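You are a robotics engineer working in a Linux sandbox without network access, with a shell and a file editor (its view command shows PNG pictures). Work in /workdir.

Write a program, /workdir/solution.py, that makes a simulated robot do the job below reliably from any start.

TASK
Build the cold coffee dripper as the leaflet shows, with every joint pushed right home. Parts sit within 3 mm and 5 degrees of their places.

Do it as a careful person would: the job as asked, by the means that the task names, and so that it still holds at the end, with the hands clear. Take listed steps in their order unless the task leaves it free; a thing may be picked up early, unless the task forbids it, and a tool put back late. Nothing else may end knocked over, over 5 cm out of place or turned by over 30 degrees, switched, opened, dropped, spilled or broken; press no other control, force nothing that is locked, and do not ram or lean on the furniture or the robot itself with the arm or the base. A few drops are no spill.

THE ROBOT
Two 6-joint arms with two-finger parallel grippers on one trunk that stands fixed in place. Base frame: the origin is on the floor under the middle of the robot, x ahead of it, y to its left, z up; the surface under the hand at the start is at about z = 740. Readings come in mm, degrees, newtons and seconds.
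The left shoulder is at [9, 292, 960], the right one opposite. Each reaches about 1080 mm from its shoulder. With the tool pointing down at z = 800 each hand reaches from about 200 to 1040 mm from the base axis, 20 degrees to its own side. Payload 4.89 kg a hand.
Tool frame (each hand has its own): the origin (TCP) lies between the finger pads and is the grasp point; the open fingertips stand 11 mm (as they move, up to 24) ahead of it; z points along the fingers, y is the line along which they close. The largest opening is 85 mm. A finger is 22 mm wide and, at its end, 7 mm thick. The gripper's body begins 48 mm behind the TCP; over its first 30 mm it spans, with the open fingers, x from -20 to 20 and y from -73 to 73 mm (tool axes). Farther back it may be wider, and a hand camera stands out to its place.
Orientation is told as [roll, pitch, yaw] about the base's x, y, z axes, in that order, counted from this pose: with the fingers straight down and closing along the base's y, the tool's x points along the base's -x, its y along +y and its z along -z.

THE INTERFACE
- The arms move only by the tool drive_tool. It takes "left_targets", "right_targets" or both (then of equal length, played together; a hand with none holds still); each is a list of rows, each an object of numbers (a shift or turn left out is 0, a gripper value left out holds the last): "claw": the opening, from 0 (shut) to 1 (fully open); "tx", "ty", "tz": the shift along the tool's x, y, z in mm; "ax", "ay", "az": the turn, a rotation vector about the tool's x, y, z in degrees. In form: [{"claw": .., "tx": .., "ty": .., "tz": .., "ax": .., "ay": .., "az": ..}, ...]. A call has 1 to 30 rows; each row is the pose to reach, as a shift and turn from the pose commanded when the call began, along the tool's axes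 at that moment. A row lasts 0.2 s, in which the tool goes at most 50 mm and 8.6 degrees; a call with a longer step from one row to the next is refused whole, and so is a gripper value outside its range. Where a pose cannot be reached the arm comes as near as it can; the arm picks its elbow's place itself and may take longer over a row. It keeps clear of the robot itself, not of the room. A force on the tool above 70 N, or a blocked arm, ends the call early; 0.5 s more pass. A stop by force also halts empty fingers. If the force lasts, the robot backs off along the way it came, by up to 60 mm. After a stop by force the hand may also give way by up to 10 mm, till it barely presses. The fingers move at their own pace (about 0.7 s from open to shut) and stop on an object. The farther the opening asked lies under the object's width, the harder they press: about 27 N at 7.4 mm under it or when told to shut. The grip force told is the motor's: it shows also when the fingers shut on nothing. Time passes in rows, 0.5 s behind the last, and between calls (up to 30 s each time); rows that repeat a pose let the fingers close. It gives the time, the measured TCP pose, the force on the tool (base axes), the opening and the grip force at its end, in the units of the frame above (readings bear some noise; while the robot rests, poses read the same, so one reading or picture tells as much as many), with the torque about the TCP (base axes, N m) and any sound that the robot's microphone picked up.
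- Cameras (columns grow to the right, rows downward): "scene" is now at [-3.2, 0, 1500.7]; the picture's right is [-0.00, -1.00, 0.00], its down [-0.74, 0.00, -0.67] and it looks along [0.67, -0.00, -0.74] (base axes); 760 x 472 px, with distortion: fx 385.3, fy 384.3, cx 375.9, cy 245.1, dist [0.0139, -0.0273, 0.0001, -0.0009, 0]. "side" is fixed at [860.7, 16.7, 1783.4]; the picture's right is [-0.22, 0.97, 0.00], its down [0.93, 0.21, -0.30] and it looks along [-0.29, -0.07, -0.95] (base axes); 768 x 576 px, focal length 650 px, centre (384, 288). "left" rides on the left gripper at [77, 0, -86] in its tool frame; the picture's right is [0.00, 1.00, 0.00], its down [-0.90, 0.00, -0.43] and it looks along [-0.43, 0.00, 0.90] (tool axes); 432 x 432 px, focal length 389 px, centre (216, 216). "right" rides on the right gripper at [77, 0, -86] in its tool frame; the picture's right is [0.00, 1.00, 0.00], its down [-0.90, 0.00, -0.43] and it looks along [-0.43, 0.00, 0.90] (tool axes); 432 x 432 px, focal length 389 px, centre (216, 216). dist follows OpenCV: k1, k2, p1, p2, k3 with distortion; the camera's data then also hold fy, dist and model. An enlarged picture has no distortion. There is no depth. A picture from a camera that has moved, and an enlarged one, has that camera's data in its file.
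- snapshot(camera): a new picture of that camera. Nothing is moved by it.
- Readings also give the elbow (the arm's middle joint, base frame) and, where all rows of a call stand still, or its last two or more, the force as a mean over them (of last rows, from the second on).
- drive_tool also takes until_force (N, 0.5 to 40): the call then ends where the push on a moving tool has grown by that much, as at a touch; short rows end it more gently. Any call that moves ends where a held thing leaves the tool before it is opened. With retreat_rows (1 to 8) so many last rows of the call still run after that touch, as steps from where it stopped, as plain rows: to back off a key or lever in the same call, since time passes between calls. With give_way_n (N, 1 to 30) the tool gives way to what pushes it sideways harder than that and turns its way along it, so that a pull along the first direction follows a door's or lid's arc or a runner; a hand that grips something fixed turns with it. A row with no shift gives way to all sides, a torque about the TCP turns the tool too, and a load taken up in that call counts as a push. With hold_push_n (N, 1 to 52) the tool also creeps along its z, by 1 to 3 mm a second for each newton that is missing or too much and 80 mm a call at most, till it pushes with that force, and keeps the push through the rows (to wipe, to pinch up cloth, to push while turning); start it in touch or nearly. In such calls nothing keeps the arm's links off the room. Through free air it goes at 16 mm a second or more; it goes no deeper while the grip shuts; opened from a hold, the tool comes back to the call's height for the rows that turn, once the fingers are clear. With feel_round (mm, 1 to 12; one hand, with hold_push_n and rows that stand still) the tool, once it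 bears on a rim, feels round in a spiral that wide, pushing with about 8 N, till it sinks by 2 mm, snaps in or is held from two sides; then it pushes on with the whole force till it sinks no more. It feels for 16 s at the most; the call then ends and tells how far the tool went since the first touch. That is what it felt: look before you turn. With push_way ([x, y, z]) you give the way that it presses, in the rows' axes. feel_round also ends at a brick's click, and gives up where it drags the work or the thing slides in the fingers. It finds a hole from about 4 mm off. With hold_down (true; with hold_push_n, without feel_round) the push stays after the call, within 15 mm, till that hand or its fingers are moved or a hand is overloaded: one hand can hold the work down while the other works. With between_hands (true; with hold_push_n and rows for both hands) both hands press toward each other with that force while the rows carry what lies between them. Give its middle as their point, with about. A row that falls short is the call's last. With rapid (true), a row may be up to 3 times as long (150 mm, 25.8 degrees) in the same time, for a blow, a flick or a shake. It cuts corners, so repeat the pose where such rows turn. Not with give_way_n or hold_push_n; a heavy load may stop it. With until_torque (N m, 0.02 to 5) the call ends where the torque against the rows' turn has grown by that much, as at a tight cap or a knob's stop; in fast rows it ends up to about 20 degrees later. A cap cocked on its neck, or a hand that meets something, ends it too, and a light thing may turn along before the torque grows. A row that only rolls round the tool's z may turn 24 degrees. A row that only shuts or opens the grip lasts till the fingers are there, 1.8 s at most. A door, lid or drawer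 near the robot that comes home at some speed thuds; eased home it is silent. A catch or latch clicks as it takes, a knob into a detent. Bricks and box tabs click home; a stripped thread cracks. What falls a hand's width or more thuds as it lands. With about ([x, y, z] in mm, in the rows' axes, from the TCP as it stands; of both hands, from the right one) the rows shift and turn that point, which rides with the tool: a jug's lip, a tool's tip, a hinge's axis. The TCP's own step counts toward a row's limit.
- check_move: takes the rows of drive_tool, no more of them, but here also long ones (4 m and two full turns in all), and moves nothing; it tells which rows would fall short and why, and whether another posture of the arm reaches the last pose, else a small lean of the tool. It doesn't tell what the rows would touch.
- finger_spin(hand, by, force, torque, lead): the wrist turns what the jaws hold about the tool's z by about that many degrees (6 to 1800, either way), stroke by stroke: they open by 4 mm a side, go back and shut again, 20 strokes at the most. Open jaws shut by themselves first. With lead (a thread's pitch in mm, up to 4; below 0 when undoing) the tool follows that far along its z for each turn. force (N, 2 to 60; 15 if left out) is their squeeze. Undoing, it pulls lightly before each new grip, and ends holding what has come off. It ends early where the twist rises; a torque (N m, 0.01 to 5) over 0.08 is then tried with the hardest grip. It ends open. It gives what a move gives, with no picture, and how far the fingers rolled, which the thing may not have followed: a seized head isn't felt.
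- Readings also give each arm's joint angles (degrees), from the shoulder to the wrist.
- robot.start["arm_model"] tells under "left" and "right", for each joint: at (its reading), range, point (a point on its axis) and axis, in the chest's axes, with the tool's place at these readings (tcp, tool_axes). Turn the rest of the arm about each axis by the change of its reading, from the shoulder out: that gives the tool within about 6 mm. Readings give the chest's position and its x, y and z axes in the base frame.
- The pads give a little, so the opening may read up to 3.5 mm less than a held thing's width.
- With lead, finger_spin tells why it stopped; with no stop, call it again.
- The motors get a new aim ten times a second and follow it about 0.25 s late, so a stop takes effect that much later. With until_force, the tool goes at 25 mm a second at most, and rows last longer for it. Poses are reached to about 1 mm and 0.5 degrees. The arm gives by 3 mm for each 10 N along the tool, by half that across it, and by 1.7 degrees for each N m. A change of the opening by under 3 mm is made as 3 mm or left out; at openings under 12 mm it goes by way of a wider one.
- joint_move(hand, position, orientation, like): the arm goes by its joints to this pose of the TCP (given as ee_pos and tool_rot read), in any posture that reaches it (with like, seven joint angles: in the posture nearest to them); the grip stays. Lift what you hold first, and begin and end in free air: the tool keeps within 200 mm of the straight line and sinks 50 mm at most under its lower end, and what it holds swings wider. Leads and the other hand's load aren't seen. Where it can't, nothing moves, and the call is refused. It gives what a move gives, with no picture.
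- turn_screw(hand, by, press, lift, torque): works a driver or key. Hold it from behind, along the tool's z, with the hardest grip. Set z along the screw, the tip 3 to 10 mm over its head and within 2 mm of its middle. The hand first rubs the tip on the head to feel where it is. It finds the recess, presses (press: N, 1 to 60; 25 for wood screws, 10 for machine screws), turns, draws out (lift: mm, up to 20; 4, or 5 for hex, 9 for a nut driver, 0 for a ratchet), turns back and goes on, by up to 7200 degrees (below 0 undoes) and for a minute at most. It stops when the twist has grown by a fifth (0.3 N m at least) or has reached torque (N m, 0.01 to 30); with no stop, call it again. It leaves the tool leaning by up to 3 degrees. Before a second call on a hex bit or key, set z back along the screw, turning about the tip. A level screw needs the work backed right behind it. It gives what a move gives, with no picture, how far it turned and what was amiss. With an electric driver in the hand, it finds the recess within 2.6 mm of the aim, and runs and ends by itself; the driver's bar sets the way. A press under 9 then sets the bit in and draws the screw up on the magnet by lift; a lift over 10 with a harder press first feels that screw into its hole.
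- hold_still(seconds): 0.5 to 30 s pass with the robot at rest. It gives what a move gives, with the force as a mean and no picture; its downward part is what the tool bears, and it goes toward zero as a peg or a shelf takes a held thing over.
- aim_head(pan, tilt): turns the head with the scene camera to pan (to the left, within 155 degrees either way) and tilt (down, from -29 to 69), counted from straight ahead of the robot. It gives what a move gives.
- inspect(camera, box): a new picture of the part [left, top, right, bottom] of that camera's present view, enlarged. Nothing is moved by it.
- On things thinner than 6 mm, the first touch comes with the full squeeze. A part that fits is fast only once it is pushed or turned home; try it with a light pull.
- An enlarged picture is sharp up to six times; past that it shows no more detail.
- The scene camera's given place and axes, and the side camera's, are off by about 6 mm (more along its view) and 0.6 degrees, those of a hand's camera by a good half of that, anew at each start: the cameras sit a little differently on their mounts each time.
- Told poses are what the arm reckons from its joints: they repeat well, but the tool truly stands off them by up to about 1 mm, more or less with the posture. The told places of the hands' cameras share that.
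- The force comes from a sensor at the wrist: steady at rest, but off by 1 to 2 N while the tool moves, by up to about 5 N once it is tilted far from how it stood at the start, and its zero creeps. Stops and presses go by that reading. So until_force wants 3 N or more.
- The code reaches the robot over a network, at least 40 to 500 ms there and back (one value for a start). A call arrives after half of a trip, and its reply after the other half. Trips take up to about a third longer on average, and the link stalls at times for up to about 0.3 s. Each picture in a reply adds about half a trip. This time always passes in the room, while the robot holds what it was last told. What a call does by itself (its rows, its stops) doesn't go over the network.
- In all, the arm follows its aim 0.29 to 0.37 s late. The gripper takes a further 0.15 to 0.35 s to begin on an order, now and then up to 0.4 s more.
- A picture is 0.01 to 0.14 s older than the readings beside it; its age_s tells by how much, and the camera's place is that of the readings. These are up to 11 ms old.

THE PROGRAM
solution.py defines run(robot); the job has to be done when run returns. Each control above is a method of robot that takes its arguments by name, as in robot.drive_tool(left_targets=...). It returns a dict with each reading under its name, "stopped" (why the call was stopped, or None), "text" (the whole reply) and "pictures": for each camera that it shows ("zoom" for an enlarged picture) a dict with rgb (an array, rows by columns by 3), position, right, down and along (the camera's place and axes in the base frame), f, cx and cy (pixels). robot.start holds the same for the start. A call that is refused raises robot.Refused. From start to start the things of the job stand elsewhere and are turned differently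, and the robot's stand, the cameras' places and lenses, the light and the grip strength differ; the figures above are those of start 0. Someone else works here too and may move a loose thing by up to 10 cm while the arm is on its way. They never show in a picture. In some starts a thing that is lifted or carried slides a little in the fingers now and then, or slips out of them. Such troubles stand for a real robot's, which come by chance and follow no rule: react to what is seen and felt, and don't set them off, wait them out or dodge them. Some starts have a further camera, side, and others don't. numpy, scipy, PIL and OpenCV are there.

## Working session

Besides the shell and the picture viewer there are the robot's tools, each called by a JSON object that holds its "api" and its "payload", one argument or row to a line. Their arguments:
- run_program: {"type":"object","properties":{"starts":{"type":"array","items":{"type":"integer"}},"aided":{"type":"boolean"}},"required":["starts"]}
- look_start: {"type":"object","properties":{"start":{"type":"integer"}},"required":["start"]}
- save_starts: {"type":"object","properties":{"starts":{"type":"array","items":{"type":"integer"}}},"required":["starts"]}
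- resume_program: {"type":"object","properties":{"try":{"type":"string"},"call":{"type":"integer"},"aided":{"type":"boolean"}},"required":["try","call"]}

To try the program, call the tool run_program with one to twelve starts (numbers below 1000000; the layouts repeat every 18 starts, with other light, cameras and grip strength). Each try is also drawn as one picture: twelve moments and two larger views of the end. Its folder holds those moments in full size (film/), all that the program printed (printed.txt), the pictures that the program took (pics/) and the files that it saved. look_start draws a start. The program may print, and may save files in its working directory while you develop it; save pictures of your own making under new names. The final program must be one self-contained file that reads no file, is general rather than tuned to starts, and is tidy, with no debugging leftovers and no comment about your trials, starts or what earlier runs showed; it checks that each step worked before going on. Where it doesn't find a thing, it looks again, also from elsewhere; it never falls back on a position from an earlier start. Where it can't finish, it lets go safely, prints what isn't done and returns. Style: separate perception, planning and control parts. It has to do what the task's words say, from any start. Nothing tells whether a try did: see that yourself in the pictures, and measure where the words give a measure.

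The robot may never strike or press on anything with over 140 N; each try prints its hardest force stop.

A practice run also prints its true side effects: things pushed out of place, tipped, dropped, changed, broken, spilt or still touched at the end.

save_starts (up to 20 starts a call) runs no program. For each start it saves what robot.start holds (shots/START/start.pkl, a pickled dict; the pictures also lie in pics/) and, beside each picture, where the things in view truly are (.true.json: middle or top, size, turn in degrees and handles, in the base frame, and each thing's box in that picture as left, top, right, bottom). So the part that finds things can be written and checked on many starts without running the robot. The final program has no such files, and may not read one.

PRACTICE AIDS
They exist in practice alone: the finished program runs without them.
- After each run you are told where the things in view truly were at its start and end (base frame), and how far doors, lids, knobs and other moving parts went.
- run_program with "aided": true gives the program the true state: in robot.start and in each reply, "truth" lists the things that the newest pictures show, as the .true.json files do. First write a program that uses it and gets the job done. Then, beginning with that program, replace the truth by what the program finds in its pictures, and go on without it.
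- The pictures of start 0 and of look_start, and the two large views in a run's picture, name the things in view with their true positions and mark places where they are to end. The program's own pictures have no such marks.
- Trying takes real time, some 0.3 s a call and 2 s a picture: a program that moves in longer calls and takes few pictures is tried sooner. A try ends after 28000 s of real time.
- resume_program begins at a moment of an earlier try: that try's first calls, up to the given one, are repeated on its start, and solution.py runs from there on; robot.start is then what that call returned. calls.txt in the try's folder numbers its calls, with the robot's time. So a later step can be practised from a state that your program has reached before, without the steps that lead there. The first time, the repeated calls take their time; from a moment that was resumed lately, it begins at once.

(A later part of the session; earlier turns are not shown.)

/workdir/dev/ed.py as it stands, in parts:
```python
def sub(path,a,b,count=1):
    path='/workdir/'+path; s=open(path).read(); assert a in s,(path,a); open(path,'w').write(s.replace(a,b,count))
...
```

```bash
cd /workdir && cat src/b_kit.py && cat src/f_control.py
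```

```text
# ======================================================================================
# The kit. The base's frame has x across it, away from the robot, and y along it.
# ======================================================================================

BASE = Plate(52, 88, 21.5, hole=(30, 6), slots=[(62, 20.4, 5.4, 14)])
WIDE_PLANK = Plate(29, 80, 12, hole=(21.6, 12), slots=[(62, 20.4, 5.4, 12), (42, 14.4, 5.4, 12)])
NARROW_PLANK = Plate(29, 60, 12, hole=(16.1, 12), slots=[(42, 14.4, 5.4, 12)])
TALL_UPRIGHT = Upright(27.8, 20, 111)
SHORT_UPRIGHT = Upright(21.8, 14, 99)
GRADUATION = 12  # the rings on the glass vessels lie this far apart
BEAKER = Turned([(27, 0), (29, 2), (29, 72)],
                [(29, 72), (26, 72), (26, 6), (29, 2), *((29.3, 18.5 + GRADUATION * i) for i in range(4))],
                glass_from=0)
CUP = Turned([(3, 0), (17.5, 8), (19.5, 8), (21, 10), (21, 20), (25.5, 20), (25.5, 65)],
             [(25.5, 65), (22.1, 65), (25.5, 20), (21, 10)], bore=(22.1, 23))
TANK = Turned([(2, 0), (4, 7), (14, 7), (15.5, 8.5), (15.5, 19), (27.5, 19), (29, 20.5), (29, 85)],
              [(29, 85), (26, 85), (29, 20.5), (15.5, 19), (15.5, 8.5),
               *((29.3, 37.8 + GRADUATION * i) for i in range(4))], glass_from=19)
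SPREADER = Turned([(20.4, 0), (21.6, 1.2), (21.6, 7), (25.5, 7), (25.5, 10), (7, 10), (7, 23), (6, 24)],
                  [(25.5, 10), (25.5, 7), (21.6, 1.2), (7, 10), (7, 23), (6, 24)])
LID = Turned([(24.3, 0), (25.5, 1.2), (25.5, 7), (29, 7), (29, 13), (9, 13), (9, 25), (7, 27)],
             [(29, 13), (29, 7), (25.5, 1.2), (9, 13), (9, 25), (7, 27)])
VESSELS = (BEAKER, CUP, TANK)

# The moves after which a glass vessel looks nearly the same: by one ring, and end for end.
LOOKALIKES = {shape: [shift(z=GRADUATION * i) @ end for i in (0, -1, 1) for end in (shift(), shift(z=z) @ turn(x=180))]
              for shape, z in ((BEAKER, 73), (TANK, 111.6))}

TABLE_Z = 740.0
TABLE = Block(600, 900, 30)
TABLE_TOP = np.array([(-205, -580), (300, 580)])  # how far round the board's middle a part can lie
BOARD = Block(160, 390, 10)
HOLDER = Block(32, 14, 12.3)
CUP_RING = Turned([(26.7, 0), (26.7, 22)], [(26.7, 22), (21.7, 22)], bore=(21.7, 0))
TANK_RING = Turned([(21.2, 0), (21.2, 22)], [(21.2, 22), (16.2, 22)], bore=(16.2, 0))

# The parts board's layout, in its own frame.
BASE_ON_BOARD = shift(-30, 0, 10)
HOLDERS = {TALL_UPRIGHT: [shift(-60, y, 10) for y in (250, 320)],
           SHORT_UPRIGHT: [shift(-60, y, 10) for y in (-250, -320)]}
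FIXTURES = ([(CUP_RING, shift(70, 260, 10)), (TANK_RING, shift(70, -235, 10))]
            + [(HOLDER, place) for places in HOLDERS.values() for place in places])

# The leaflet is a card that leans back on a prop; its frames of pictures make it easy to find.
LEAFLET = Shape(40, 210, 300, [((-40, y, 7), (-40, y, 269.6)) for y in (-201, -100.5, 0, 100.5, 201)]
                + [((-40, -201, z), (-40, 201, z)) for z in (7, 94.6, 182, 269.6)]
                + [((-40, -210, z), (-40, 210, z)) for z in (0, 300)]
                + [((-40, y, 0), (-40, y, 300)) for y in (-210, 210)])
LEAFLET_LEAN = turn(y=30) @ shift(40)


@dataclass(eq=False)
class Part(Body):
    """A piece of the dripper.

    seat: its final pose in the base's frame. entry: how deep its joint is.
    rests_on: the names of the parts that take it.
    press_at: where along y the shut fingers press on its top, in turn.
    mouth: how deep they go into a vessel before their knuckles bear on its rim.
    origin: the pose from which it was last taken.
    mirages: places where it seemed to be, but was not when looked at closely.
    glimpse: the best of the close looks that did not convince.
    failed_grips: tool poses from which it could not be taken.
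    """
    name: str = ""
    seat: np.ndarray = None
    entry: float = 0.0
    rests_on: tuple = ()
    press_at: tuple = (0,)
    mouth: float = 0.0
    mounted: bool = False
    origin: np.ndarray = None
    mirages: tuple = ()
    glimpse: object = None
    failed_grips: tuple = ()


def new_kit():
    """The parts by name, in the order of the leaflet."""
    tall, short = ("right tall upright", "left tall upright"), ("left short upright", "right short upright")
    rows = [
        ("base", BASE, shift()),
        ("beaker", BEAKER, shift(z=16), 6, ("base",), (0,), 45),
        (tall[0], TALL_UPRIGHT, shift(0, -62, 10.5), 11.5, ("base",)),
        (tall[1], TALL_UPRIGHT, shift(0, 62, 10.5), 11.5, ("base",)),
        ("wide plank", WIDE_PLANK, shift(z=110), 11.5, tall, (-62, 62, -62)),
        ("filter cup", CUP, shift(z=102), 12, ("wide plank",), (0,), 41),
        ("spreader", SPREADER, shift(z=160), 7, ("filter cup",)),
        (short[0], SHORT_UPRIGHT, shift(0, 42, 110.5), 11.5, ("wide plank",)),
        (short[1], SHORT_UPRIGHT, shift(0, -42, 110.5), 11.5, ("wide plank",)),
        ("narrow plank", NARROW_PLANK, shift(z=198), 11.5, short, (-42, 42, -42)),
        ("tank", TANK, shift(z=191), 12, ("narrow plank",), (0,), 45),
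        ("lid", LID, shift(z=269), 7, ("tank",)),
    ]
    return {name: Part(shape, None, name, *rest) for name, shape, *rest in rows}


# The gripper, in the tool's frame.
FULL_OPENING, FINGER_WIDTH = 85.0, 22.0
POINTING_DOWN = turn(y=180)
HAND_CAMERA = shift(77, 0, -86) @ turn(y=-25.5) @ turn(z=90)


def fingertip(opening):
    """How far the fingertips stand ahead of the TCP."""
    return np.sqrt(57.5 ** 2 - (opening / 2 - 5.5) ** 2) - 33


@dataclass(eq=False)
class Hold:
    """A way to grip a shape: its width there, the tool's pose in its frame, and a cost for being a poor way."""
    width: float
    tool: np.ndarray
    cost: float


def holds(width, height, depth, *leans):
    """Holds across a shape's x at that height, with the tool leaning from its axis to either side.

    The tool leans about the line along which it closes. The fingers' corners reach `depth` farther in.
    """
    return [Hold(width, shift(z=height) @ turn(z=90) @ POINTING_DOWN @ turn(y=side * lean)
                 @ shift(z=depth - FINGER_WIDTH / 2 * np.sin(np.radians(lean)) - fingertip(width)), lean / 20)
            for lean in leans for side in ((1, -1) if lean else (1,))]


def upright_holds(shape):
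    """By its edges: from above while it stands, else aslant with the fingers clear of the ground."""
    width, height = 2 * shape.half[0], shape.height
    return (holds(width, height - 23, 14, 0, 15, 30) + holds(width, 0.6 * height, 2, 45)
            + holds(width, 0.6 * height, 7.5, 60))


def lying(shape):
    """The attitude in which a flat shape lies on its face, lengthwise along y."""
    return turn(x=90) if isinstance(shape, Upright) else np.eye(4)


def flat_holds(shape):
    """For a flat shape that leans on something: by its edges, more or less deeply, or by its faces."""
    thick, width, length = np.sort(2 * shape.half)
    ways = [(width, 0, depth, 1 - depth / 2) for depth in (thick / 2 - 1.3, 1, -1.5)] + [(thick, 90, 15 - width / 2, 2)]
    return [Hold(across, shift(*shape.middle) @ inverse(lying(shape)) @ shift(y=along * length) @ turn(y=roll)
                 @ turn(z=yaw) @ POINTING_DOWN @ shift(z=depth - fingertip(across)), cost + 3 * along)
            for (across, roll, depth, cost), along, yaw in product(ways, (0, 0.27), (90, -90))]


SLANTS, STEEP, SIDEWAYS = (0, 15, 30, 45, 60), (0, 12), (45, 75, 90, 105, 120)

# The holds with which a part can be set into its seat.
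HOLDS = {BEAKER: holds(58, 58, 20, *SLANTS), CUP: holds(51, 50, 20, *SLANTS), TANK: holds(58, 70, 20, *SLANTS),
         TALL_UPRIGHT: upright_holds(TALL_UPRIGHT), SHORT_UPRIGHT: upright_holds(SHORT_UPRIGHT),
         WIDE_PLANK: holds(58, 6, 4, *STEEP), NARROW_PLANK: holds(58, 6, 4, *STEEP),
         SPREADER: holds(14, 17, 5.5, *STEEP), LID: holds(18, 20, 5.5, *STEEP)}

# Further holds, which serve to lay a part down in a better way.
TURNING_HOLDS = {BEAKER: holds(58, 36, 20, 90, 135), CUP: holds(51, 40, 20, 90, 135), TANK: holds(58, 50, 20, 90, 135),
                 SPREADER: holds(51, 8.5, 10, *SIDEWAYS), LID: holds(58, 10, 10, *SIDEWAYS),
                 **{shape: flat_holds(shape) for shape in (TALL_UPRIGHT, SHORT_UPRIGHT, WIDE_PLANK, NARROW_PLANK)}}


# ======================================================================================
# Control
# ======================================================================================

class Link:
    """The robot with its latest readings."""

    def __init__(self, robot):
        self.robot, self.state = robot, dict(robot.start)

    def call(self, control, **arguments):
        try:
            reply = getattr(self.robot, control)(**arguments)
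        except self.robot.Refused as refusal:
            raise Trouble(f"the robot refused {control}: {refusal}") from refusal
        self.state.update(reply)
        return reply

    def enlargement(self, camera, pixels, size, smallest):
        """An enlarged picture that takes in the given pixels of a camera's whole view."""
        low, high = np.clip(pixels.min(axis=0), 0, size), np.clip(pixels.max(axis=0), 0, size)
        span = size * np.clip(((high - low) / size).max(), smallest, 1)
        corner = np.clip((low + high - span) / 2, 0, size - span)
        box = [round(edge) for edge in (*corner, *corner + span)]
        return self.call("inspect", camera=camera, box=box)["pictures"]["zoom"]


def camera_pose(picture):
    axes = np.array([picture["right"], picture["down"], picture["along"]]).T
    return pose(picture["position"], Rotation.from_matrix(axes).as_matrix())


class Head:
    """The scene camera, with a correction of its told pose."""

    def __init__(self, link):
        self.link, self.correction = link, np.eye(4)
        self.whole = None

    def face(self, pan, tilt):
        self.link.call("aim_head", pan=pan, tilt=tilt)
        picture = self.link.call("snapshot", camera="scene")["pictures"]["scene"]
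        self.whole = View(picture, camera_pose(picture))

    def look(self, points):
        picture = self.link.enlargement("scene", self.whole.project(points), self.whole.size, 1 / 6)
        return View(picture, self.correction @ camera_pose(picture))


@dataclass(eq=False)
class Load(Body):
    """What a hand holds, with its pose in the tool's frame and its width."""
    width: float = 0.0


class Hand:
    """One arm with its gripper and camera."""

    ROW_KEYS = ("tx", "ty", "tz", "ax", "ay", "az")
    ROWS_IN_A_CALL = 22

    def __init__(self, link, side):
        self.link, self.side = link, side
        self.arm = Arm(side, link.state)
        self.mount = HAND_CAMERA
        self.aim = self.pose
        self.lens = link.state["pictures"][side]
        self.load = None

    def reading(self, name):
        return self.link.state[f"{self.side}_{name}"]

    @property
    def pose(self):
        turned = Rotation.from_euler("xyz", self.reading("tool_rot"), degrees=True)
        return pose(self.reading("ee_pos"), turned.as_matrix()) @ POINTING_DOWN

    @property
    def opening(self):
        return float(np.clip(self.reading("width"), 0, FULL_OPENING))

    @property
    def spheres(self):
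        own = gripper_spheres(self.opening)
        return own if self.load is None else np.vstack([own, load_spheres(self.load)])

    def look(self, points=None):
        """A picture, enlarged round the points if any are given."""
        tool = self.pose
        camera = tool @ self.mount
        if points is None:
            picture = self.link.call("snapshot", camera=self.side)["pictures"][self.side]
        else:
            whole = View(self.lens, camera)
            picture = self.link.enlargement(self.side, whole.project(points), whole.size, 1 / 3)
        return View(picture, camera, tool, self.opening)

    def drive(self, poses, **options):
        """Send the poses as rows; gives the reason if the call was stopped."""
        back = inverse(self.aim)
        rows = [dict(zip(self.ROW_KEYS, map(float, untwist(back @ target)))) for target in poses]
        stopped = self.link.call("drive_tool", **{f"{self.side}_targets": rows}, **options)["stopped"]
        lag = untwist(inverse(poses[-1]) @ self.pose)
        strayed = stopped or "hold_push_n" in options or np.abs(lag).max() > 4
        self.aim = self.pose if strayed else poses[-1] @ twist(0.25 * lag)
        if self.load is not None and ("left the tool" in str(stopped) or self.opening < self.load.width - 5):
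            self.link.call("hold_still", seconds=1.5)
            note("slip", self)  #DBG
            self.load.width = self.opening
            if self.opening < 5:
                self.load = None
                raise Trouble("it slipped out of the fingers")
        return stopped

    def move(self, *goals, step=40.0, **options):
        """Go through the goals in straight lines; gives the reason if the move ended early."""
        poses = [p for a, b in zip([self.aim, *goals], goals) for p in self.arm.line(a, b, step, 7)]
        poses.append(goals[-1])
        for first in range(0, len(poses), self.ROWS_IN_A_CALL):
            stopped = self.drive(poses[first:first + self.ROWS_IN_A_CALL], **options)
            if stopped:
                return stopped
        return "the arm fell short" if np.abs(untwist(inverse(goals[-1]) @ self.pose)).max() > 5 else None

    def travel(self, goal, bodies, opening=None):
        """Go to the goal, clear of the bodies, with the fingers at that opening."""
        if opening is not None and abs(opening - self.opening) > 2:
            self.set_opening(opening)
        stopped = self.move(*plan_route(self.arm, self.aim, goal, self.spheres, bodies))
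        if stopped:
            raise Trouble(f"the {self.side} hand did not arrive ({stopped})")

    def push_down(self, force, **options):
        down = [float(share) for share in -self.aim[2, :3]]
        self.drive([self.aim] * 8, hold_push_n=float(force), push_way=down, **options)

    def lift(self, height, step=10.0):
        """Rise by that height; after a push the arm first has to unbend."""
        goal = shift(z=height) @ self.pose
        for _ in range(3):
            if self.pose[2, 3] < goal[2, 3] - 4:
                self.move(goal, step=step)

    def set_opening(self, opening):
        self.link.call("drive_tool", **{f"{self.side}_targets": [{"claw": min(opening / FULL_OPENING, 1.0)}]})

    def let_go(self):
        """Open the fingers a little and draw them back."""
        self.set_opening(self.opening + RELEASE_PLAY)
        self.load = None
        note("opened", self)  #DBG
        self.move(self.aim @ shift(z=-STANDOFF), step=15)
```

```bash
cd /workdir && cat src/e_planning.py && cat dev/ed.py dev/build.py
```

```text
# ======================================================================================
# Planning
# ======================================================================================

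STANDOFF = 75.0  # how far before a part the open fingers line up
RELEASE_PLAY = 14.0  # how much wider than a part they open to let it go
HEADROOM = 60.0  # hands and loads keep clear of anything this high, known or not
SLIDE_ROOM = 20.0


@dataclass
class Posture:
    """How an arm stands at a stack of tool poses. Strain is 0 at ease and 1 at the limit of its reach."""
    strain: np.ndarray
    roll: np.ndarray
    links: np.ndarray


class Arm:
    """The kinematics of one arm, with the elbow up."""

    UPPER, FORE, OFFSET, WRIST, TOOL = 425.0, 392.0, 134.0, 100.0, 242.0
    LINK_RADII = np.array([58, 58, 58, 52, 50, 50, 55])

    def __init__(self, side, start):
        chest = pose(start["chest position"], np.array(start["chest axes"]).T)
        self.foot = apply(chest, start["arm_model"][side]["point"][0])
        self.sign = 1 if side == "left" else -1
        self.rest = shift(*self.foot + (360, self.sign * 180, 120)) @ turn(z=self.sign * 30) @ POINTING_DOWN

    def _frame(self, places, axes):
        """The wrist's centre, the way ahead of the arm, its left, and the wrist's middle axis."""
        centre = places - self.TOOL * axes
        x, y = (centre - self.foot)[:, :2].T
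        heading = np.arctan2(y, x) + self.sign * np.arcsin(np.minimum(self.OFFSET / np.hypot(x, y), 1))
        ahead = np.c_[np.cos(heading), np.sin(heading), np.zeros_like(heading)]
        left = np.cross(UP, ahead)
        return centre, ahead, left, unit(np.cross(axes, left))

    def posture(self, tools):
        tools = np.reshape(tools, (-1, 4, 4))
        axes = tools[:, :3, 2]
        centre, ahead, left, middle = self._frame(tools[:, :3, 3], axes)
        knee = centre - self.WRIST * middle
        wrist = knee + self.sign * self.OFFSET * left
        out, up = np.sum((wrist - self.foot) * ahead, axis=1), wrist[:, 2] - self.foot[2]
        span = np.hypot(out, up)
        bend = np.arccos(np.clip((span ** 2 - self.UPPER ** 2 - self.FORE ** 2) / (2 * self.UPPER * self.FORE), -1, 1))
        lift = np.arctan2(up, out) + np.arctan2(self.FORE * np.sin(bend), self.UPPER + self.FORE * np.cos(bend))
        elbow = self.foot + self.UPPER * (np.cos(lift)[:, None] * ahead + np.sin(lift)[:, None] * UP)
        roll = np.degrees(np.arctan2(-np.sum(middle * tools[:, :3, 1], axis=1),
                                     -np.sum(middle * tools[:, :3, 0], axis=1)))
        near_trunk = (self.foot[0] + 280 - centre[:, 0]) / 70
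        strain = np.max([np.zeros_like(span), (span - 730) / 80, (330 - span) / 120, (np.abs(roll) - 130) / 40,
                         (np.abs(angle_between(axes, left) - 90) - 35) / 30, near_trunk], axis=0)
        forearm = [wrist + share * (elbow - wrist) for share in (0, 0.2, 0.4, 0.6, 0.8)]
        return Posture(strain, roll, np.stack([centre, knee, *forearm], axis=1))

    def line(self, start, goal, step, step_angle):
        """Poses on the straight way to the goal; the wrist rolls the way round that it can."""
        rolls = self.posture([start, goal]).roll
        tilt = angle_between(start[:3, 2], goal[:3, 2])
        count = max(1, int(np.ceil(np.linalg.norm(goal[:3, 3] - start[:3, 3]) / step)))
        count = max(count, int(np.ceil(np.hypot(tilt, rolls[1] - rolls[0]) / step_angle)))
        while True:
            share = np.linspace(0, 1, count + 1)[:, None]
            places = start[:3, 3] + share * (goal[:3, 3] - start[:3, 3])
            axes = unit(start[:3, 2] + share * (goal[:3, 2] - start[:3, 2]))
            middle, roll = self._frame(places, axes)[3], np.radians(rolls[0] + share * (rolls[1] - rolls[0]))
            x = -np.cos(roll) * middle - np.sin(roll) * np.cross(middle, axes)
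            poses = np.tile(np.eye(4), (count + 1, 1, 1))
            poses[:, :3] = np.stack([x, np.cross(axes, x), axes, places], axis=2)
            turns = Rotation.from_matrix(poses[:, :3, :3])
            if np.degrees((turns[:-1].inv() * turns[1:]).magnitude().max()) <= step_angle or count > 400:
                return poses[1:]
            count += 1 + count // 5


def gripper_spheres(opening):
    """Rows of (x, y, z, radius) in the tool's frame that enclose the gripper and its camera."""
    inner, tip = opening / 2, fingertip(opening)
    finger = np.vstack([grid((-10, 0, 10), (inner + 1, inner + 6), (tip - 1,), (1,)),
                        grid((-7.5, 0, 7.5), (inner + 3.5,), tip - np.array([6, 14, 22, 30]), (3.5,)),
                        grid((0,), (inner + 9,), tip - np.array([14, 24, 34]), (9,)),
                        grid((-8, 8), (inner + 17,), (tip - 48,), (13,)),
                        grid((0,), (15, 35, 54), (-68,), (20,)), (0, 56, -85, 16)])
    body = [(0, 0, -95, 48), (0, 0, -135, 50), (0, 0, -185, 50), (-40, 0, -102, 27),
            (50, 0, -105, 30), (82, 0, -97, 34)]
    return np.vstack([finger, finger * (1, -1, 1, 1), body])


def load_spheres(load):
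    """The same for a held Body, whose pose is given in the tool's frame, with room for it to slide."""
    points = np.vstack([apply(shift(z=slide) @ load.pose, load.shape.hull) for slide in (0, SLIDE_ROOM)])
    return np.c_[points, np.zeros(len(points))]


def clearance(arm, tools, spheres, bodies):
    """For each tool pose, how far the hand's spheres and the arm's links stay from the bodies."""
    tools = np.reshape(tools, (-1, 4, 4))
    centres = np.einsum("nij,kj->nki", tools[:, :3, :3], spheres[:, :3]) + tools[:, None, :3, 3]
    centres = np.concatenate([centres, arm.posture(tools).links], axis=1)
    radii = np.broadcast_to(np.r_[spheres[:, 3], arm.LINK_RADII], centres.shape[:2])
    gaps = np.full(radii.shape, 50.0)
    for body in bodies:
        near = np.linalg.norm(centres - body.middle, axis=-1) - radii - body.shape.radius < 50
        gaps[near] = np.minimum(gaps[near], body.distance(centres[near]) - radii[near])
    return gaps.min(axis=1)


def plan_route(arm, start, goal, spheres, bodies):
    """Poses that lead to the goal: up, across at the lowest height that is clear, and down."""
    at_start, at_goal = clearance(arm, [start, goal], spheres, bodies)
    limit = max(1.0, arm.posture([start, goal]).strain.max() + 0.02)
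    clutter = Body(TABLE, shift(600, 0, TABLE_Z + BOARD.height + HEADROOM - TABLE.height))

    def lifted(tool, height, draw_in):
        inward = draw_in * unit((arm.foot - tool[:3, 3]) * (1, 1, 0))
        return shift(*inward[:2], max(height - tool[2, 3], 0)) @ tool

    def is_clear(a, b, margin, more=()):
        poses = np.vstack([[a], arm.line(a, b, 12, 6)])
        return (arm.posture(poses).strain.max() < limit
                and clearance(arm, poses, spheres, [*bodies, *more]).min() >= margin)

    for margin, slack in ((22, 2), (10, 7)):
        for draw_in in (0, 60, 150):
            for height in np.arange(min(start[2, 3], goal[2, 3]), 1300, 25):
                up, over = lifted(start, height, draw_in), lifted(goal, height, draw_in)
                if (is_clear(up, over, margin, [clutter]) and is_clear(start, up, min(margin, at_start) - slack)
                        and is_clear(over, goal, min(margin, at_goal) - slack)):
                    return [up, over, goal]
    raise Trouble("there is no clear way for the hand")


def aiming(target, distance, yaw, lean):
    """The tool's pose that has the target in the middle of its camera's picture, at that distance."""
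    attitude = turn(z=yaw) @ POINTING_DOWN @ turn(y=lean)
    return shift(*target - apply(attitude @ HAND_CAMERA, (0, 0, distance))) @ attitude


def plan_viewpoints(arm, start, points, distance, bodies, blockers, count=2, slant=28):
    """Tool poses from which the camera sees the points out of differing ways, at about that slant."""
    target = (points.min(axis=0) + points.max(axis=0)) / 2
    options = grid(distance * np.array([1, 1.2, 1.5]), np.arange(-180, 180, 20), (-25, -10, 5, 22))
    tools = np.array([aiming(target, *option) for option in options])
    posture = arm.posture(tools)
    gaps = clearance(arm, tools, gripper_spheres(FULL_OPENING), bodies)
    usable = (posture.strain < 0.9) & (gaps > 25)
    if not usable.any():
        raise Trouble("the camera cannot be brought there")
    tools, roll = tools[usable], posture.roll[usable]
    eyes = (tools @ HAND_CAMERA)[:, :3, 3]
    sample = points[::max(1, len(points) // 30)]
    hidden = np.array([1 - unhidden(sample, eye, blockers).mean() for eye in eyes])
    cost = (8 * hidden + posture.strain[usable] + 3 * options[usable, 0] / distance
            + np.abs(angle_between(eyes - target, UP) - slant) / 25)
    chosen, last = [], arm.posture(start).roll[0]
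    for _ in range(count):
        best = np.argmin(cost + np.abs(roll - last) / 150)
        cost += np.maximum(40 - angle_between(eyes - target, eyes[best] - target), 0) / 8
        last = roll[best]
        chosen.append(tools[best])
    return chosen


def equal_yaws(shape):
    """The turns about its axis after which a shape looks the same."""
    return np.arange(0, 360, 15 if shape.is_round else 180)


def equal_poses(part):
    """Poses that look the same as the part's own, to be gripped from their upper end."""
    shape, axis = part.shape, part.pose[:3, 2]
    if shape.is_round:
        level = unit(np.cross(UP, axis) + (0, 1e-6, 0))
        return [pose(part.pose[:3, 3], np.c_[np.cross(level, axis), level, axis])]
    flipped = part.pose @ shift(z=shape.height) @ turn(x=180)
    return [each for each in (part.pose, flipped) if each[2, 2] > -0.5]


def awkwardness(arm, tools, spheres, things, grounds, rise=0.0):
    """A cost for each tool pose, infinite if it cannot be reached along the tool's z or from `rise` above."""
    poses = np.stack([tools @ shift(z=-back) for back in np.linspace(0, STANDOFF, 4)] + [shift(z=rise) @ tools], axis=1)
    strain = arm.posture(poses).strain.reshape(len(tools), -1).max(axis=1)
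    gap, above = (clearance(arm, poses, spheres, bodies).reshape(len(tools), -1).min(axis=1)
                  for bodies in (things, grounds))
    cost = (2 * strain ** 2 + (np.maximum(12 - gap, 0) / 5) ** 2 + np.maximum(1.5 - above, 0)
            + (angle_between(tools[:, :3, 2], -UP) / 40) ** 2)
    return np.where((strain < 1) & (gap > 1) & (above > -0.5), cost, np.inf)


@dataclass
class Transfer:
    """How a part is to be moved from `start`: the arm, the part's width in the grip, the fingers' opening
    on the way in, the tool's pose on the part, and how far the part is turned about its axis at the goal."""
    cost: float
    arm: Arm
    width: float
    opening: float
    start: np.ndarray
    grip: np.ndarray
    goal_turn: np.ndarray


def plan_transfer(arms, part, goal, scene, options, start=None):
    """The easiest Transfer of a part to a goal pose with one of the holds in `options`, or None."""
    body = Body(part.shape, part.pose if start is None else start)
    things, grounds, yaws, transfers = scene.things(but=part), scene.grounds(), equal_yaws(part.shape), []
    for arm, hold in product(arms, options):
        grips = np.array([turn(z=yaw) @ hold.tool for yaw in yaws])
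        setting = awkwardness(arm, goal @ grips, gripper_spheres(hold.width + RELEASE_PLAY), things, grounds, rise=50)
        if np.isinf(setting).all():
            continue
        for start, play in product(equal_poses(body), (27, 12, 6)):
            tools = start @ grips
            taking = awkwardness(arm, tools, gripper_spheres(hold.width + play), things, grounds, rise=40)
            taking[clearance(arm, tools, gripper_spheres(hold.width), grounds) < -0.3] = np.inf
            for failed in part.failed_grips:
                taking += 10 * (np.abs(tools - failed) < (0.3, 0.3, 0.3, 15)).all(axis=(1, 2))
            rolling = np.abs(arm.posture(tools).roll[:, None] - arm.posture(goal @ grips).roll)
            reaching = np.linalg.norm(body.middle - arm.foot)
            costs = taking[:, None] + setting + rolling / 200 + hold.cost + 20 / play + reaching / 300
            take, put = np.unravel_index(np.argmin(costs), costs.shape)
            transfers.append(Transfer(costs[take, put], arm, hold.width, hold.width + play, start, grips[take],
                                      turn(z=yaws[put] - yaws[take])))
    return min((each for each in transfers if np.isfinite(each.cost)), key=lambda each: each.cost, default=None)


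def plan_detour(arms, part, seat, scene):
    """A Transfer to a free place, and the pose there, from which the part can be taken to its seat."""
    shape, best = part.shape, (np.inf, None, None)
    for place, (release, rest) in product(scene.free_places(part), laying_attitudes(part.shape)):
        goal, settled = (scene.resting(shape, attitude, place) for attitude in (release, rest))
        first = plan_transfer(arms, part, goal, scene, HOLDS[shape] + TURNING_HOLDS[shape])
        if first and first.cost < best[0]:
            second = plan_transfer(arms, part, seat, scene, HOLDS[shape], start=settled)
            if second and first.cost + second.cost < best[0]:
                best = (first.cost + second.cost, first, goal)
    return best[1:]


def laying_attitudes(shape):
    """Pairs of the attitude in which a part may be let go on the ground, and that in which it comes to rest."""
    upright = [(np.eye(4), np.eye(4))]
    if shape in (SPREADER, LID):
        return upright + [(turn(z=yaw) @ turn(y=tilt), np.eye(4)) for yaw in range(0, 360, 90) for tilt in (35, 65)]
    if shape.is_round:
        return upright * (shape is BEAKER) + [(turn(z=yaw) @ turn(y=90),) * 2 for yaw in range(0, 360, 60)]
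    return [(turn(z=yaw) @ turn(y=roll) @ lying(shape), turn(z=yaw) @ lying(shape))
            for yaw in range(0, 360, 90) for roll in (0, 50)]


def plan_press(arms, part, base, preferred):
    """The arm, and the poses in which its shut fingers bear on the part's places to be pressed."""
    top = pose(apply(part.pose, (0, 0, part.shape.height - part.mouth)), base.pose[:3, :3])
    tools = np.array([[top @ shift(y=y) @ turn(z=yaw) @ POINTING_DOWN @ shift(z=-fingertip(0)) for y in part.press_at]
                      for yaw in 90 + equal_yaws(part.shape)])
    costs = [[2 * posture.strain.max() + np.abs(posture.roll).max() / 300 + (arm is not preferred)
              for posture in map(arm.posture, tools)] for arm in arms]
    arm, yaw = np.unravel_index(np.argmin(costs), np.shape(costs))
    return arms[arm], tools[yaw]
def sub(path,a,b,count=1):
    path='/workdir/'+path; s=open(path).read(); assert a in s,(path,a); open(path,'w').write(s.replace(a,b,count))
def between(path,a,b,new):
    path='/workdir/'+path; s=open(path).read(); i=s.index(a); j=len(s) if b is None else s.index(b,i); open(path,'w').write(s[:i]+new+s[j:])
"""python3 dev/build.py [hook]  -> solution.py ; without a hook, #DBG lines are stripped"""
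import sys,glob
src=''.join(open(f).read() for f in sorted(glob.glob('/workdir/src/*.py')))
if len(sys.argv)==1: src=''.join(l for l in src.splitlines(True) if '#DBG' not in l)
for h in sys.argv[1:]:
    src+='\n\n'+open('/workdir/dev/hook_%s.py'%h).read()
compile(src,'solution.py','exec')
open('/workdir/solution.py','w').write(src)
```

```bash
cd /workdir && python3 - <<'E'
import sys; sys.path.insert(0,'dev')
from ed import *
sub('src/b_kit.py','TABLE_TOP = np.array([(-205, -580), (300, 580)])','TABLE_TOP = np.array([(-225, -620), (320, 620)])')
E
grep -n TABLE_TOP src/*; cat dev/hook_log.py; echo ------; cat dev/hook_drop.py; echo -----; cat dev/sum.py; ls; ls -d */ ; ls runs 2>/dev/null | tail -20
```

```text
src/b_kit.py:33:TABLE_TOP = np.array([(-225, -620), (320, 620)])  # how far round the board's middle a part can lie
src/d_scene.py:188:        return inside.mean() < 0.25 and (TABLE_TOP[0] < place).all() and (place < TABLE_TOP[1]).all()
src/d_scene.py:237:        area, doubtful = self.board.middle[:2] + TABLE_TOP, []
import pickle,time,traceback,re
np.set_printoptions(precision=1,suppress=True,linewidth=200)
LOG=[];B=None;TRUE={}
NAMES={'beaker':'coffee beaker','wide plank':'wide plank','narrow plank':'narrow plank','filter cup':'filter cup','spreader':'drip spreader','tank':'drip tank','lid':'drip tank lid','base':'dripper base'}
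def dump(v): return dict(pic=dict(rgb=v.rgb,f=v.focal,cx=v.centre[0]+.5,cy=v.centre[1]+.5),camera=v.camera,tool=v.tool,opening=getattr(v,'opening',85))
def say(*a):
    with open('log.txt','a') as f: print(f"{B.link.state['time_s']:6.1f} c{B.link.n}",*a,file=f)
def vs_truth(part,P):
    if P is None: return 'None'
    c=apply(P,part.shape.middle); n=NAMES.get(part.name,' '.join(part.name.split()[1:]))
    ts=[t for t in B.link.state.get('truth') or [] if t['name']==n]
    s=f'at {c} tilt {angle_between(P[:3,2],UP):.1f}'
    if not ts: return s
    t=min(ts,key=lambda t:np.linalg.norm(c-t['centre']))
    return s+f" err {c-t['centre']} true tilt {t['tilt']}"
def F(h): return np.array(h.reading('contact_force'))
def note(kind,*a):
    views=a[-1] if isinstance(a[-1],list) else None
    e=dict(v=1,kind=kind,t=B.link.state['time_s'],poses={n:p.pose for n,p in B.scene.parts.items()},mounted=[p.name for p in B.scene.tower],board=B.scene.board.pose,leaflet=B.scene.leaflet.pose,truth=B.link.state.get('truth'),
           part=next((x.name for x in a if isinstance(x,Part)),None),fits=[(x.pose,x.support) for x in a if isinstance(x,Fit)])
    if views: e['views']=[dump(v) for v in views]
    LOG.append(e)
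    if kind=='find': say(kind,a[0],a[1].name,f'{a[2].support:.2f}',vs_truth(a[1],a[2].pose))
    elif kind=='calibrate': say(kind,a[0].side,untwist(inverse(HAND_CAMERA)@a[0].mount),np.round(untwist(a[1].pose),2).tolist(),f'{a[1].support:.2f}')
    elif kind in('measure','recheck'): say(kind,a[0].name,f'{a[1].support:.2f}',vs_truth(a[0],a[1].pose),'moved',a[1].pose[:3,3]-a[0].pose[:3,3])
    elif kind=='plan': say(kind,a[0].name,'LR'[a[1].arm.sign<0],f'cost {a[1].cost:.1f} lean {angle_between(a[1].grip[:3,2],-UP):.0f} w {a[1].width:.0f} tooltilt {angle_between((a[1].start@a[1].grip)[:3,2],-UP):.0f} open {a[1].opening:.0f}')
    elif kind=='gripped': say(kind,a[0].name,a[1].opening,a[1].reading('finger_force'),F(a[1]))
    elif kind=='slide': say(kind,f'slid {a[0].support:.2f} fast {a[1].support:.2f}',untwist(inverse(B.busy_hand.pose)@a[0].pose@inverse(B.busy_hand.load.pose)))
    elif kind=='align': say(kind,f'{a[1].support:.2f}',a[1].pose[:3,3]-B.scene.carriers(a[0])[0].pose[:3,3],f'yaw {untwist(a[1].move)[5]:.1f}')
    elif kind=='held':
        p,h,f=a[:3]; e['load']=h.load.pose; say(kind,p.name,f'w {h.opening} sup {f.support:.2f} slid',untwist(inverse(h.pose)@f.pose@inverse(h.load.pose)))
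    elif kind=='tower': say(kind,a[0].name,f'{a[1].support:.2f} off',untwist(inverse(B.scene.seat_of(a[0]))@a[1].pose)[:5 if a[0].shape.is_round else 6],vs_truth(a[0],a[1].pose))
    elif kind in('hover','touch','push','felt','pressed'):
        p,h,home=a[:3]; say(kind,p.name,'off',h.pose[:3,3]-home[:3,3],untwist(inverse(home)@h.pose)[3:],'F',F(h),'w',h.opening,'|',B.link.last[:200] if kind=='push' else '')
    elif kind in('slip','opened'): say(kind,'at',a[0].pose[:3,3],'w',a[0].opening,'F',F(a[0]))
    elif kind=='final': say(kind,a[0].name,f'{a[1].support:.2f} off {a[2]:.1f}',vs_truth(a[0],a[1].pose))
    elif kind=='board': say(kind,f'{a[0].support:.2f}',untwist(inverse(B.scene.board.pose)@a[0].pose))
    elif kind=='relocate': say(kind,f'{a[0].support:.2f} here {a[1].support:.2f}',untwist(inverse(B.scene.base.pose)@a[0].pose))
    elif kind=='say': say(*a)
    else: say(kind,e['part'] or '')
_call=Link.call
def call(self,control,**k):
    r=_call(self,control,**k); self.n=getattr(self,'n',0)+1
    t=r['text']; self.last=re.sub(r'\s*\(?(left|right|The)?:? ?(arm.s )?joints allow.*','',' '.join(l for l in t.splitlines() if not l.startswith(('left_','right_','time_s','chest','head pan')) and 'joints allow' not in l))
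    if 'heard' in t or 'sound' in t or 'click' in t or 'thud' in t: say('SOUND',re.findall(r'heard[^\n]*',t))
    return r
Link.call=call;Link.n=0
_print=print
def print(*a,**k):
    if 'file' not in k: say('PRINT',*a)
    _print(*a,**k)
_run=run
_init=Builder.__init__
def init(self,robot):
    global B; B=self; _init(self,robot)
Builder.__init__=init
_vinit=View.__init__
def vinit(self,picture,camera,tool=None,opening=None): _vinit(self,picture,camera,tool,opening); self.opening=opening
View.__init__=vinit
def run(robot):
    try: _run(robot)
    except Exception: print(traceback.format_exc()[-1500:])
    say('END cpu',time.process_time()); pickle.dump(LOG,open('log.pkl','wb'))
------
# stress test of the recovery: the test itself drops parts, mostly over the tower
_take=Builder.take; DROPPED=set(); RNG=None; DUE=None
def take(self,part,plan):
    global RNG,DUE
    if RNG is None: RNG=np.random.default_rng(int(abs(self.scene.base.pose[0,3])*1000))
    h=_take(self,part,plan); DUE=None
    if part.name not in DROPPED and RNG.random()<0.7:
        DUE=(part,RNG.choice(['near','hover','low'],p=[.2,.4,.4]),RNG.uniform(0,1))
    DROPPED.add(part.name)
    return h
Builder.take=take
_drive=Hand.drive
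def drive(self,poses,**k):
    global DUE
    if DUE and self.load is not None and 'hold_push_n' not in k:
        part,how,u=DUE; seat=B.scene.seat_of(part)
        for i,p in enumerate(poses):
            d=(p@self.load.pose-seat)[:3,3]; side=np.hypot(*d[:2])
            if {'near':side<10+50*u,'hover':side<3 and d[2]<part.entry+39-24*u,'low':side<3 and d[2]<part.entry+15-13*u}[how]:
                DUE=None; _drive(self,poses[:i+1],**k); say('DROP',part.name,how,d)
                self.set_opening(self.opening+6); self.link.call('hold_still',seconds=0.5); self.set_opening(0)
                return _drive(self,[self.aim]) or 'left the tool'
    return _drive(self,poses,**k)
Hand.drive=drive
-----
"""sum.py RUN : condensed log"""
import sys,glob,re
for d in sorted(glob.glob(f'/workdir/runs/{sys.argv[1]}_start*'),key=lambda d:int(d.split('start')[1])):
    try: L=open(d+'/log.txt').read().splitlines()
    except FileNotFoundError: print(d,'no log'); continue
    print('==',d.split('/')[-1],L[-1][:30])
    first=True;npress={}
    for l in L:
        w=l.split(); k=w[2] if len(w)>2 else ''
        num=lambda pat,i=1: (lambda m: float(m.group(i)) if m else None)(re.search(pat,l))
        show=k in('PRINT','slip','SOUND') and 'is built' not in l or not re.match(r' *\d',l)
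        if k=='survey': show=not first; first=False
        if k=='find': show=(num(r' (\d\.\d\d) ') or 0)<0.62
        if k in('measure','recheck','tower','align','calibrate'): show=(num(r' (\d\.\d\d)( |$)') or 0)<0.65
        if k=='held': v=[float(x) for x in re.findall(r'-?\d+\.\d*',l.split('slid')[1])]; show=max(map(abs,v))>1.5 or num(r'sup (\S+)')<0.65
        if k=='plan': show=num(r'cost (\S+)')>6 or abs(num(r'lean (\S+)'))>15
        if k=='push': z=float(re.findall(r'-?\d+\.\d*',l.split('off')[1])[2]); show=z>6.2 or z<-2
        if k=='pressed': 
            n=l.split('pressed ')[1].split(' off')[0]; npress[n]=npress.get(n,0)+1; show=npress[n]==(4 if 'plank' in n else 2)
        if k=='final': show=num(r' (\d\.\d\d) ')<0.5 or num(r'off (\S+)')>2
        if k in('relocate','DROP','FAKE'): show=True
        if k=='board': show=num(r' (\d\.\d\d) ')<0.5
        if show: print(l[:int(sys.argv[2]) if len(sys.argv)>2 else 150])
a.txt
b.txt
dev
m0.png
m1.png
m2.png
pics
runs
shots
solution.py
src
start0
summ.py
summ2.py
v.png
v2.png
v3.png
dev/
pics/
runs/
shots/
src/
start0/
013_start8
014_start0
015_start15
015_start16
015_start17
015_start3
015_start6
015_start9
016_start3
017_start0
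018_start26
018_start27
018_start30
018_start33
018_start34
018_start35
019_start19
019_start20
019_start21
019_start23
```

```bash
cd /workdir && cat src/a_geometry.py | sed -n 1,270p
```

```text
"""Build the cold coffee dripper of the leaflet with a two-armed robot.

The parts are found by laying their edges over the pictures of the head and hand cameras.
Each is gripped clear of its neighbours, measured again in the fingers, set into its seat
under force control, pressed home, and checked by sight before the next one is fetched.

Sections: geometry, the kit, perception, planning, control, the job.
Lengths are in mm, angles in degrees, forces in N. Poses are 4 x 4 matrices.
"""
from dataclasses import dataclass
from functools import cached_property
from itertools import product

import cv2
import numpy as np
from scipy.spatial.transform import Rotation


class Trouble(Exception):
    """A step did not go as planned."""


# ======================================================================================
# Geometry
# ======================================================================================

UP = np.array([0.0, 0.0, 1.0])


def pose(position=(0, 0, 0), rotation=np.eye(3)):
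    matrix = np.eye(4)
    matrix[:3, :3] = rotation
    matrix[:3, 3] = position
    return matrix


def shift(x=0.0, y=0.0, z=0.0):
    return pose((x, y, z))


def turn(x=0.0, y=0.0, z=0.0):
    """The pose of a rotation vector."""
    return pose(rotation=cv2.Rodrigues(np.radians(np.array([x, y, z], float)))[0])


def twist(six):
    """The pose of a shift and a rotation vector."""
    return shift(*six[:3]) @ turn(*six[3:])


def untwist(matrix):
    return np.r_[matrix[:3, 3], Rotation.from_matrix(matrix[:3, :3]).as_rotvec(degrees=True)]


def inverse(matrix):
    back = matrix[:3, :3].T
    return pose(-back @ matrix[:3, 3], back)


def apply(matrix, points):
    return np.asarray(points, float) @ matrix[:3, :3].T + matrix[:3, 3]


def unit(vectors):
    return vectors / np.maximum(np.linalg.norm(vectors, axis=-1, keepdims=True), 1e-9)


def angle_between(a, b):
    return np.degrees(np.arccos(np.clip(np.sum(unit(a) * unit(b), axis=-1), -1, 1)))


def grid(*axes):
    """All combinations of the given values, one to a row."""
    return np.stack(np.meshgrid(*axes, indexing="ij"), axis=-1).reshape(-1, len(axes)).astype(float)


def rectangle(half_x, half_y, z, y=0.0):
    corners = [(-half_x, y - half_y, z), (half_x, y - half_y, z),
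               (half_x, y + half_y, z), (-half_x, y + half_y, z)]
    return list(zip(corners, corners[1:] + corners[:1]))


def posts(half_x, half_y, low, high):
    return [((x, y, low), (x, y, high)) for x in (-half_x, half_x) for y in (-half_y, half_y)]


class Shape:
    """A rigid body whose origin lies in the middle of its foot, with z upward."""

    is_round = False

    def __init__(self, half_x, half_y, height, lines=(), circles=()):
        self.height = height
        self.half = np.array([half_x, half_y, height / 2])
        self.middle = np.array([0.0, 0.0, height / 2])
        self.radius = np.linalg.norm(self.half)
        self.lines, self.circles = list(lines), list(circles)
        self.hull = grid(np.linspace(-half_x, half_x, 7), np.linspace(-half_y, half_y, 9), (0, height))
        self._creases = {}

    def contains(self, points):
        """Which points lie in opaque material."""
        return (np.abs(points - self.middle) < self.half - 0.05).all(axis=-1)

    def distance(self, points):
        """How far the points lie outside the body; negative inside."""
        beyond = np.abs(points - self.middle) - self.half
        return np.linalg.norm(np.maximum(beyond, 0), axis=-1) + np.minimum(beyond.max(axis=-1), 0)

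    def difference(self, a, b):
        """How far (mm) the body's outline at one pose lies from that at another."""
        between = inverse(a) @ b
        turned = np.arccos(min(np.abs(np.diag(between)[:3]).min(), 1))
        return np.linalg.norm(apply(between, self.middle) - self.middle) + turned * self.radius

    def contours(self, eye):
        """The lines along which curved faces turn away from the eye."""
        return []

    def edges(self, eye, gap):
        """Points at about that gap along the edges that the eye can see, and their tangents."""
        if gap not in self._creases:
            self._creases[gap] = ([self._along_line(line, gap) for line in self.lines]
                                  + [self._along_circle(circle, gap) for circle in self.circles])
        runs = self._creases[gap] + [self._along_line(line, gap) for line in self.contours(eye)]
        points, tangents = (np.vstack(column) for column in zip(*runs))
        seen = ~self.hides(points, eye)
        return points[seen], tangents[seen]

    def hides(self, points, eye):
        """Which points the body hides from the eye."""
        rays = unit(eye - points) + 1e-9
        a, b = ((self.middle + side * self.half - points) / rays for side in (-1, 1))
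        enter = np.maximum(np.minimum(a, b).max(axis=1), 0.4)
        leave = np.maximum(a, b).min(axis=1)
        hidden = leave > enter
        steps = enter[hidden, None] + (leave - enter)[hidden, None] * np.linspace(0.05, 0.99, 24) ** 2
        hidden[hidden] = self.contains(points[hidden, None] + rays[hidden, None] * steps[..., None]).any(axis=1)
        return hidden

    @staticmethod
    def _along_line(line, gap):
        start, end = np.array(line, float)
        count = max(1, round(np.linalg.norm(end - start) / gap))
        share = (np.arange(count) + 1) / (count + 1)
        return start + share[:, None] * (end - start), np.tile(unit(end - start), (count, 1))

    @staticmethod
    def _along_circle(circle, gap):
        radius, z = circle
        angles = np.linspace(0, 2 * np.pi, max(8, round(2 * np.pi * radius / gap)), endpoint=False)
        cos, sin, zero = np.cos(angles), np.sin(angles), np.zeros_like(angles)
        return np.c_[radius * cos, radius * sin, zero + z], np.c_[-sin, cos, zero]


class Block(Shape):
    def __init__(self, half_x, half_y, height):
        super().__init__(half_x, half_y, height, rectangle(half_x, half_y, height)
                         + rectangle(half_x, half_y, 0) + posts(half_x, half_y, 0, height))


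class Plate(Block):
    """A block with a round hole (radius, depth) and pairs of slots (y, half x, half y, depth)."""

    def __init__(self, half_x, half_y, height, hole, slots):
        super().__init__(half_x, half_y, height)
        self.hole, self.slots = hole, slots
        self.circles = [(hole[0], height)]
        for y, slot_x, slot_y, _ in slots:
            self.lines += rectangle(slot_x, slot_y, height, y) + rectangle(slot_x, slot_y, height, -y)

    def contains(self, points):
        x, y, below = np.abs(points[..., 0]), np.abs(points[..., 1]), self.height - points[..., 2]
        hollow = (np.hypot(x, y) < self.hole[0] + 0.05) & (below < self.hole[1] + 0.05)
        for at, slot_x, slot_y, depth in self.slots:
            hollow |= (x < slot_x + 0.05) & (np.abs(y - at) < slot_y + 0.05) & (below < depth + 0.05)
        return super().contains(points) & ~hollow


class Upright(Shape):
    """A board, wide along x, with a chamfered tenon at either end."""

    HALF_THICK, TENON, CHAMFER = 5.0, 11.5, 1.5

    def __init__(self, half_width, half_tenon, height):
        thick, tenon, chamfer = self.HALF_THICK, self.TENON, self.CHAMFER
        lines = posts(half_width, thick, tenon, height - tenon)
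        for end, inward in ((0, 1), (height, -1)):
            neck, shoulder = end + inward * chamfer, end + inward * tenon
            lines += rectangle(half_tenon - chamfer, thick - chamfer, end)
            lines += rectangle(half_tenon, thick, neck) + posts(half_tenon, thick, neck, shoulder)
            for inner, outer in ((half_tenon, half_width), (-half_tenon, -half_width)):
                lines += [((outer, -thick, shoulder), (outer, thick, shoulder))]
                lines += [((inner, y, shoulder), (outer, y, shoulder)) for y in (-thick, thick)]
        super().__init__(half_width, thick, height, lines)
        self.half_tenon = half_tenon

    def contains(self, points):
        x, y = np.abs(points[..., 0]), np.abs(points[..., 1])
        from_end = self.half[2] - np.abs(points[..., 2] - self.half[2])
        cut = np.maximum(self.CHAMFER - from_end, 0) + 0.05
        in_tenon = (x < self.half_tenon - cut) & (y < self.HALF_THICK - cut)
        return super().contains(points) & (in_tenon | (from_end > self.TENON + 0.05))


class Turned(Shape):
    """A body of revolution with an outer profile of (radius, z) and a bore (radius, floor).

    Above the height `glass_from` it can be seen through.
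    """

    is_round = True

    def __init__(self, profile, circles, bore=(0, np.inf), glass_from=np.inf):
        self.profile, self.bore, self.glass_from = np.array(profile, float), bore, glass_from
        widest = self.profile[:, 0].max()
        super().__init__(widest, widest, self.profile[-1, 1], circles=circles)
        self.bands = [(a, b) for a, b in zip(self.profile, self.profile[1:]) if b[1] - a[1] > 2.5]
        self.hull = np.vstack([self._along_circle(corner, 8)[0] for corner in profile])

    def contains(self, points):
        r, z = np.hypot(points[..., 0], points[..., 1]), points[..., 2]
        outer = np.interp(z, self.profile[:, 1], self.profile[:, 0], left=0, right=0)
        hollow = (r < self.bore[0] + 0.1) & (z > self.bore[1])
        return (r < outer - 0.1) & (z < self.glass_from) & ~hollow

    def distance(self, points):
        r, z = np.hypot(points[..., 0], points[..., 1]), points[..., 2]
        nearest = np.inf
        for (r0, z0), (r1, z1) in self.bands:
            out, up = r - max(r0, r1), np.maximum(z0 - z, z - z1)
            nearest = np.minimum(nearest, np.hypot(np.maximum(out, 0), np.maximum(up, 0))
                                 + np.minimum(np.maximum(out, up), 0))
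        return nearest

    def difference(self, a, b):
        return np.linalg.norm(apply(a, self.middle) - apply(b, self.middle)) + (
            np.radians(angle_between(a[:3, 2], b[:3, 2])) * self.radius)

    def contours(self, eye):
        lines, bearing, reach = [], np.arctan2(eye[1], eye[0]), np.hypot(eye[0], eye[1]) + 1e-6
        for (r0, z0), (r1, z1) in self.bands:
            cosine = (r0 + (r1 - r0) / (z1 - z0) * (eye[2] - z0)) / reach
            if abs(cosine) < 0.75:
                for angle in bearing + np.arccos(cosine) * np.array([-1, 1]):
                    cos, sin = np.cos(angle), np.sin(angle)
                    lines.append(((r0 * cos, r0 * sin, z0), (r1 * cos, r1 * sin, z1)))
        return lines


@dataclass(eq=False)
class Body:
    """A shape at a pose; the pose is None while it is not known."""
    shape: Shape
    pose: np.ndarray = None

    @property
    def middle(self):
        return apply(self.pose, self.shape.middle)

    def surroundings(self, margin):
        """Points that lie by the margin outside the body."""
        return apply(self.pose, self.shape.hull + margin * unit(self.shape.hull - self.shape.middle))

    def distance(self, points):
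        return self.shape.distance(apply(inverse(self.pose), points))

    def hides(self, points, eye):
        into = inverse(self.pose)
        return self.shape.hides(apply(into, points), apply(into, eye))
```

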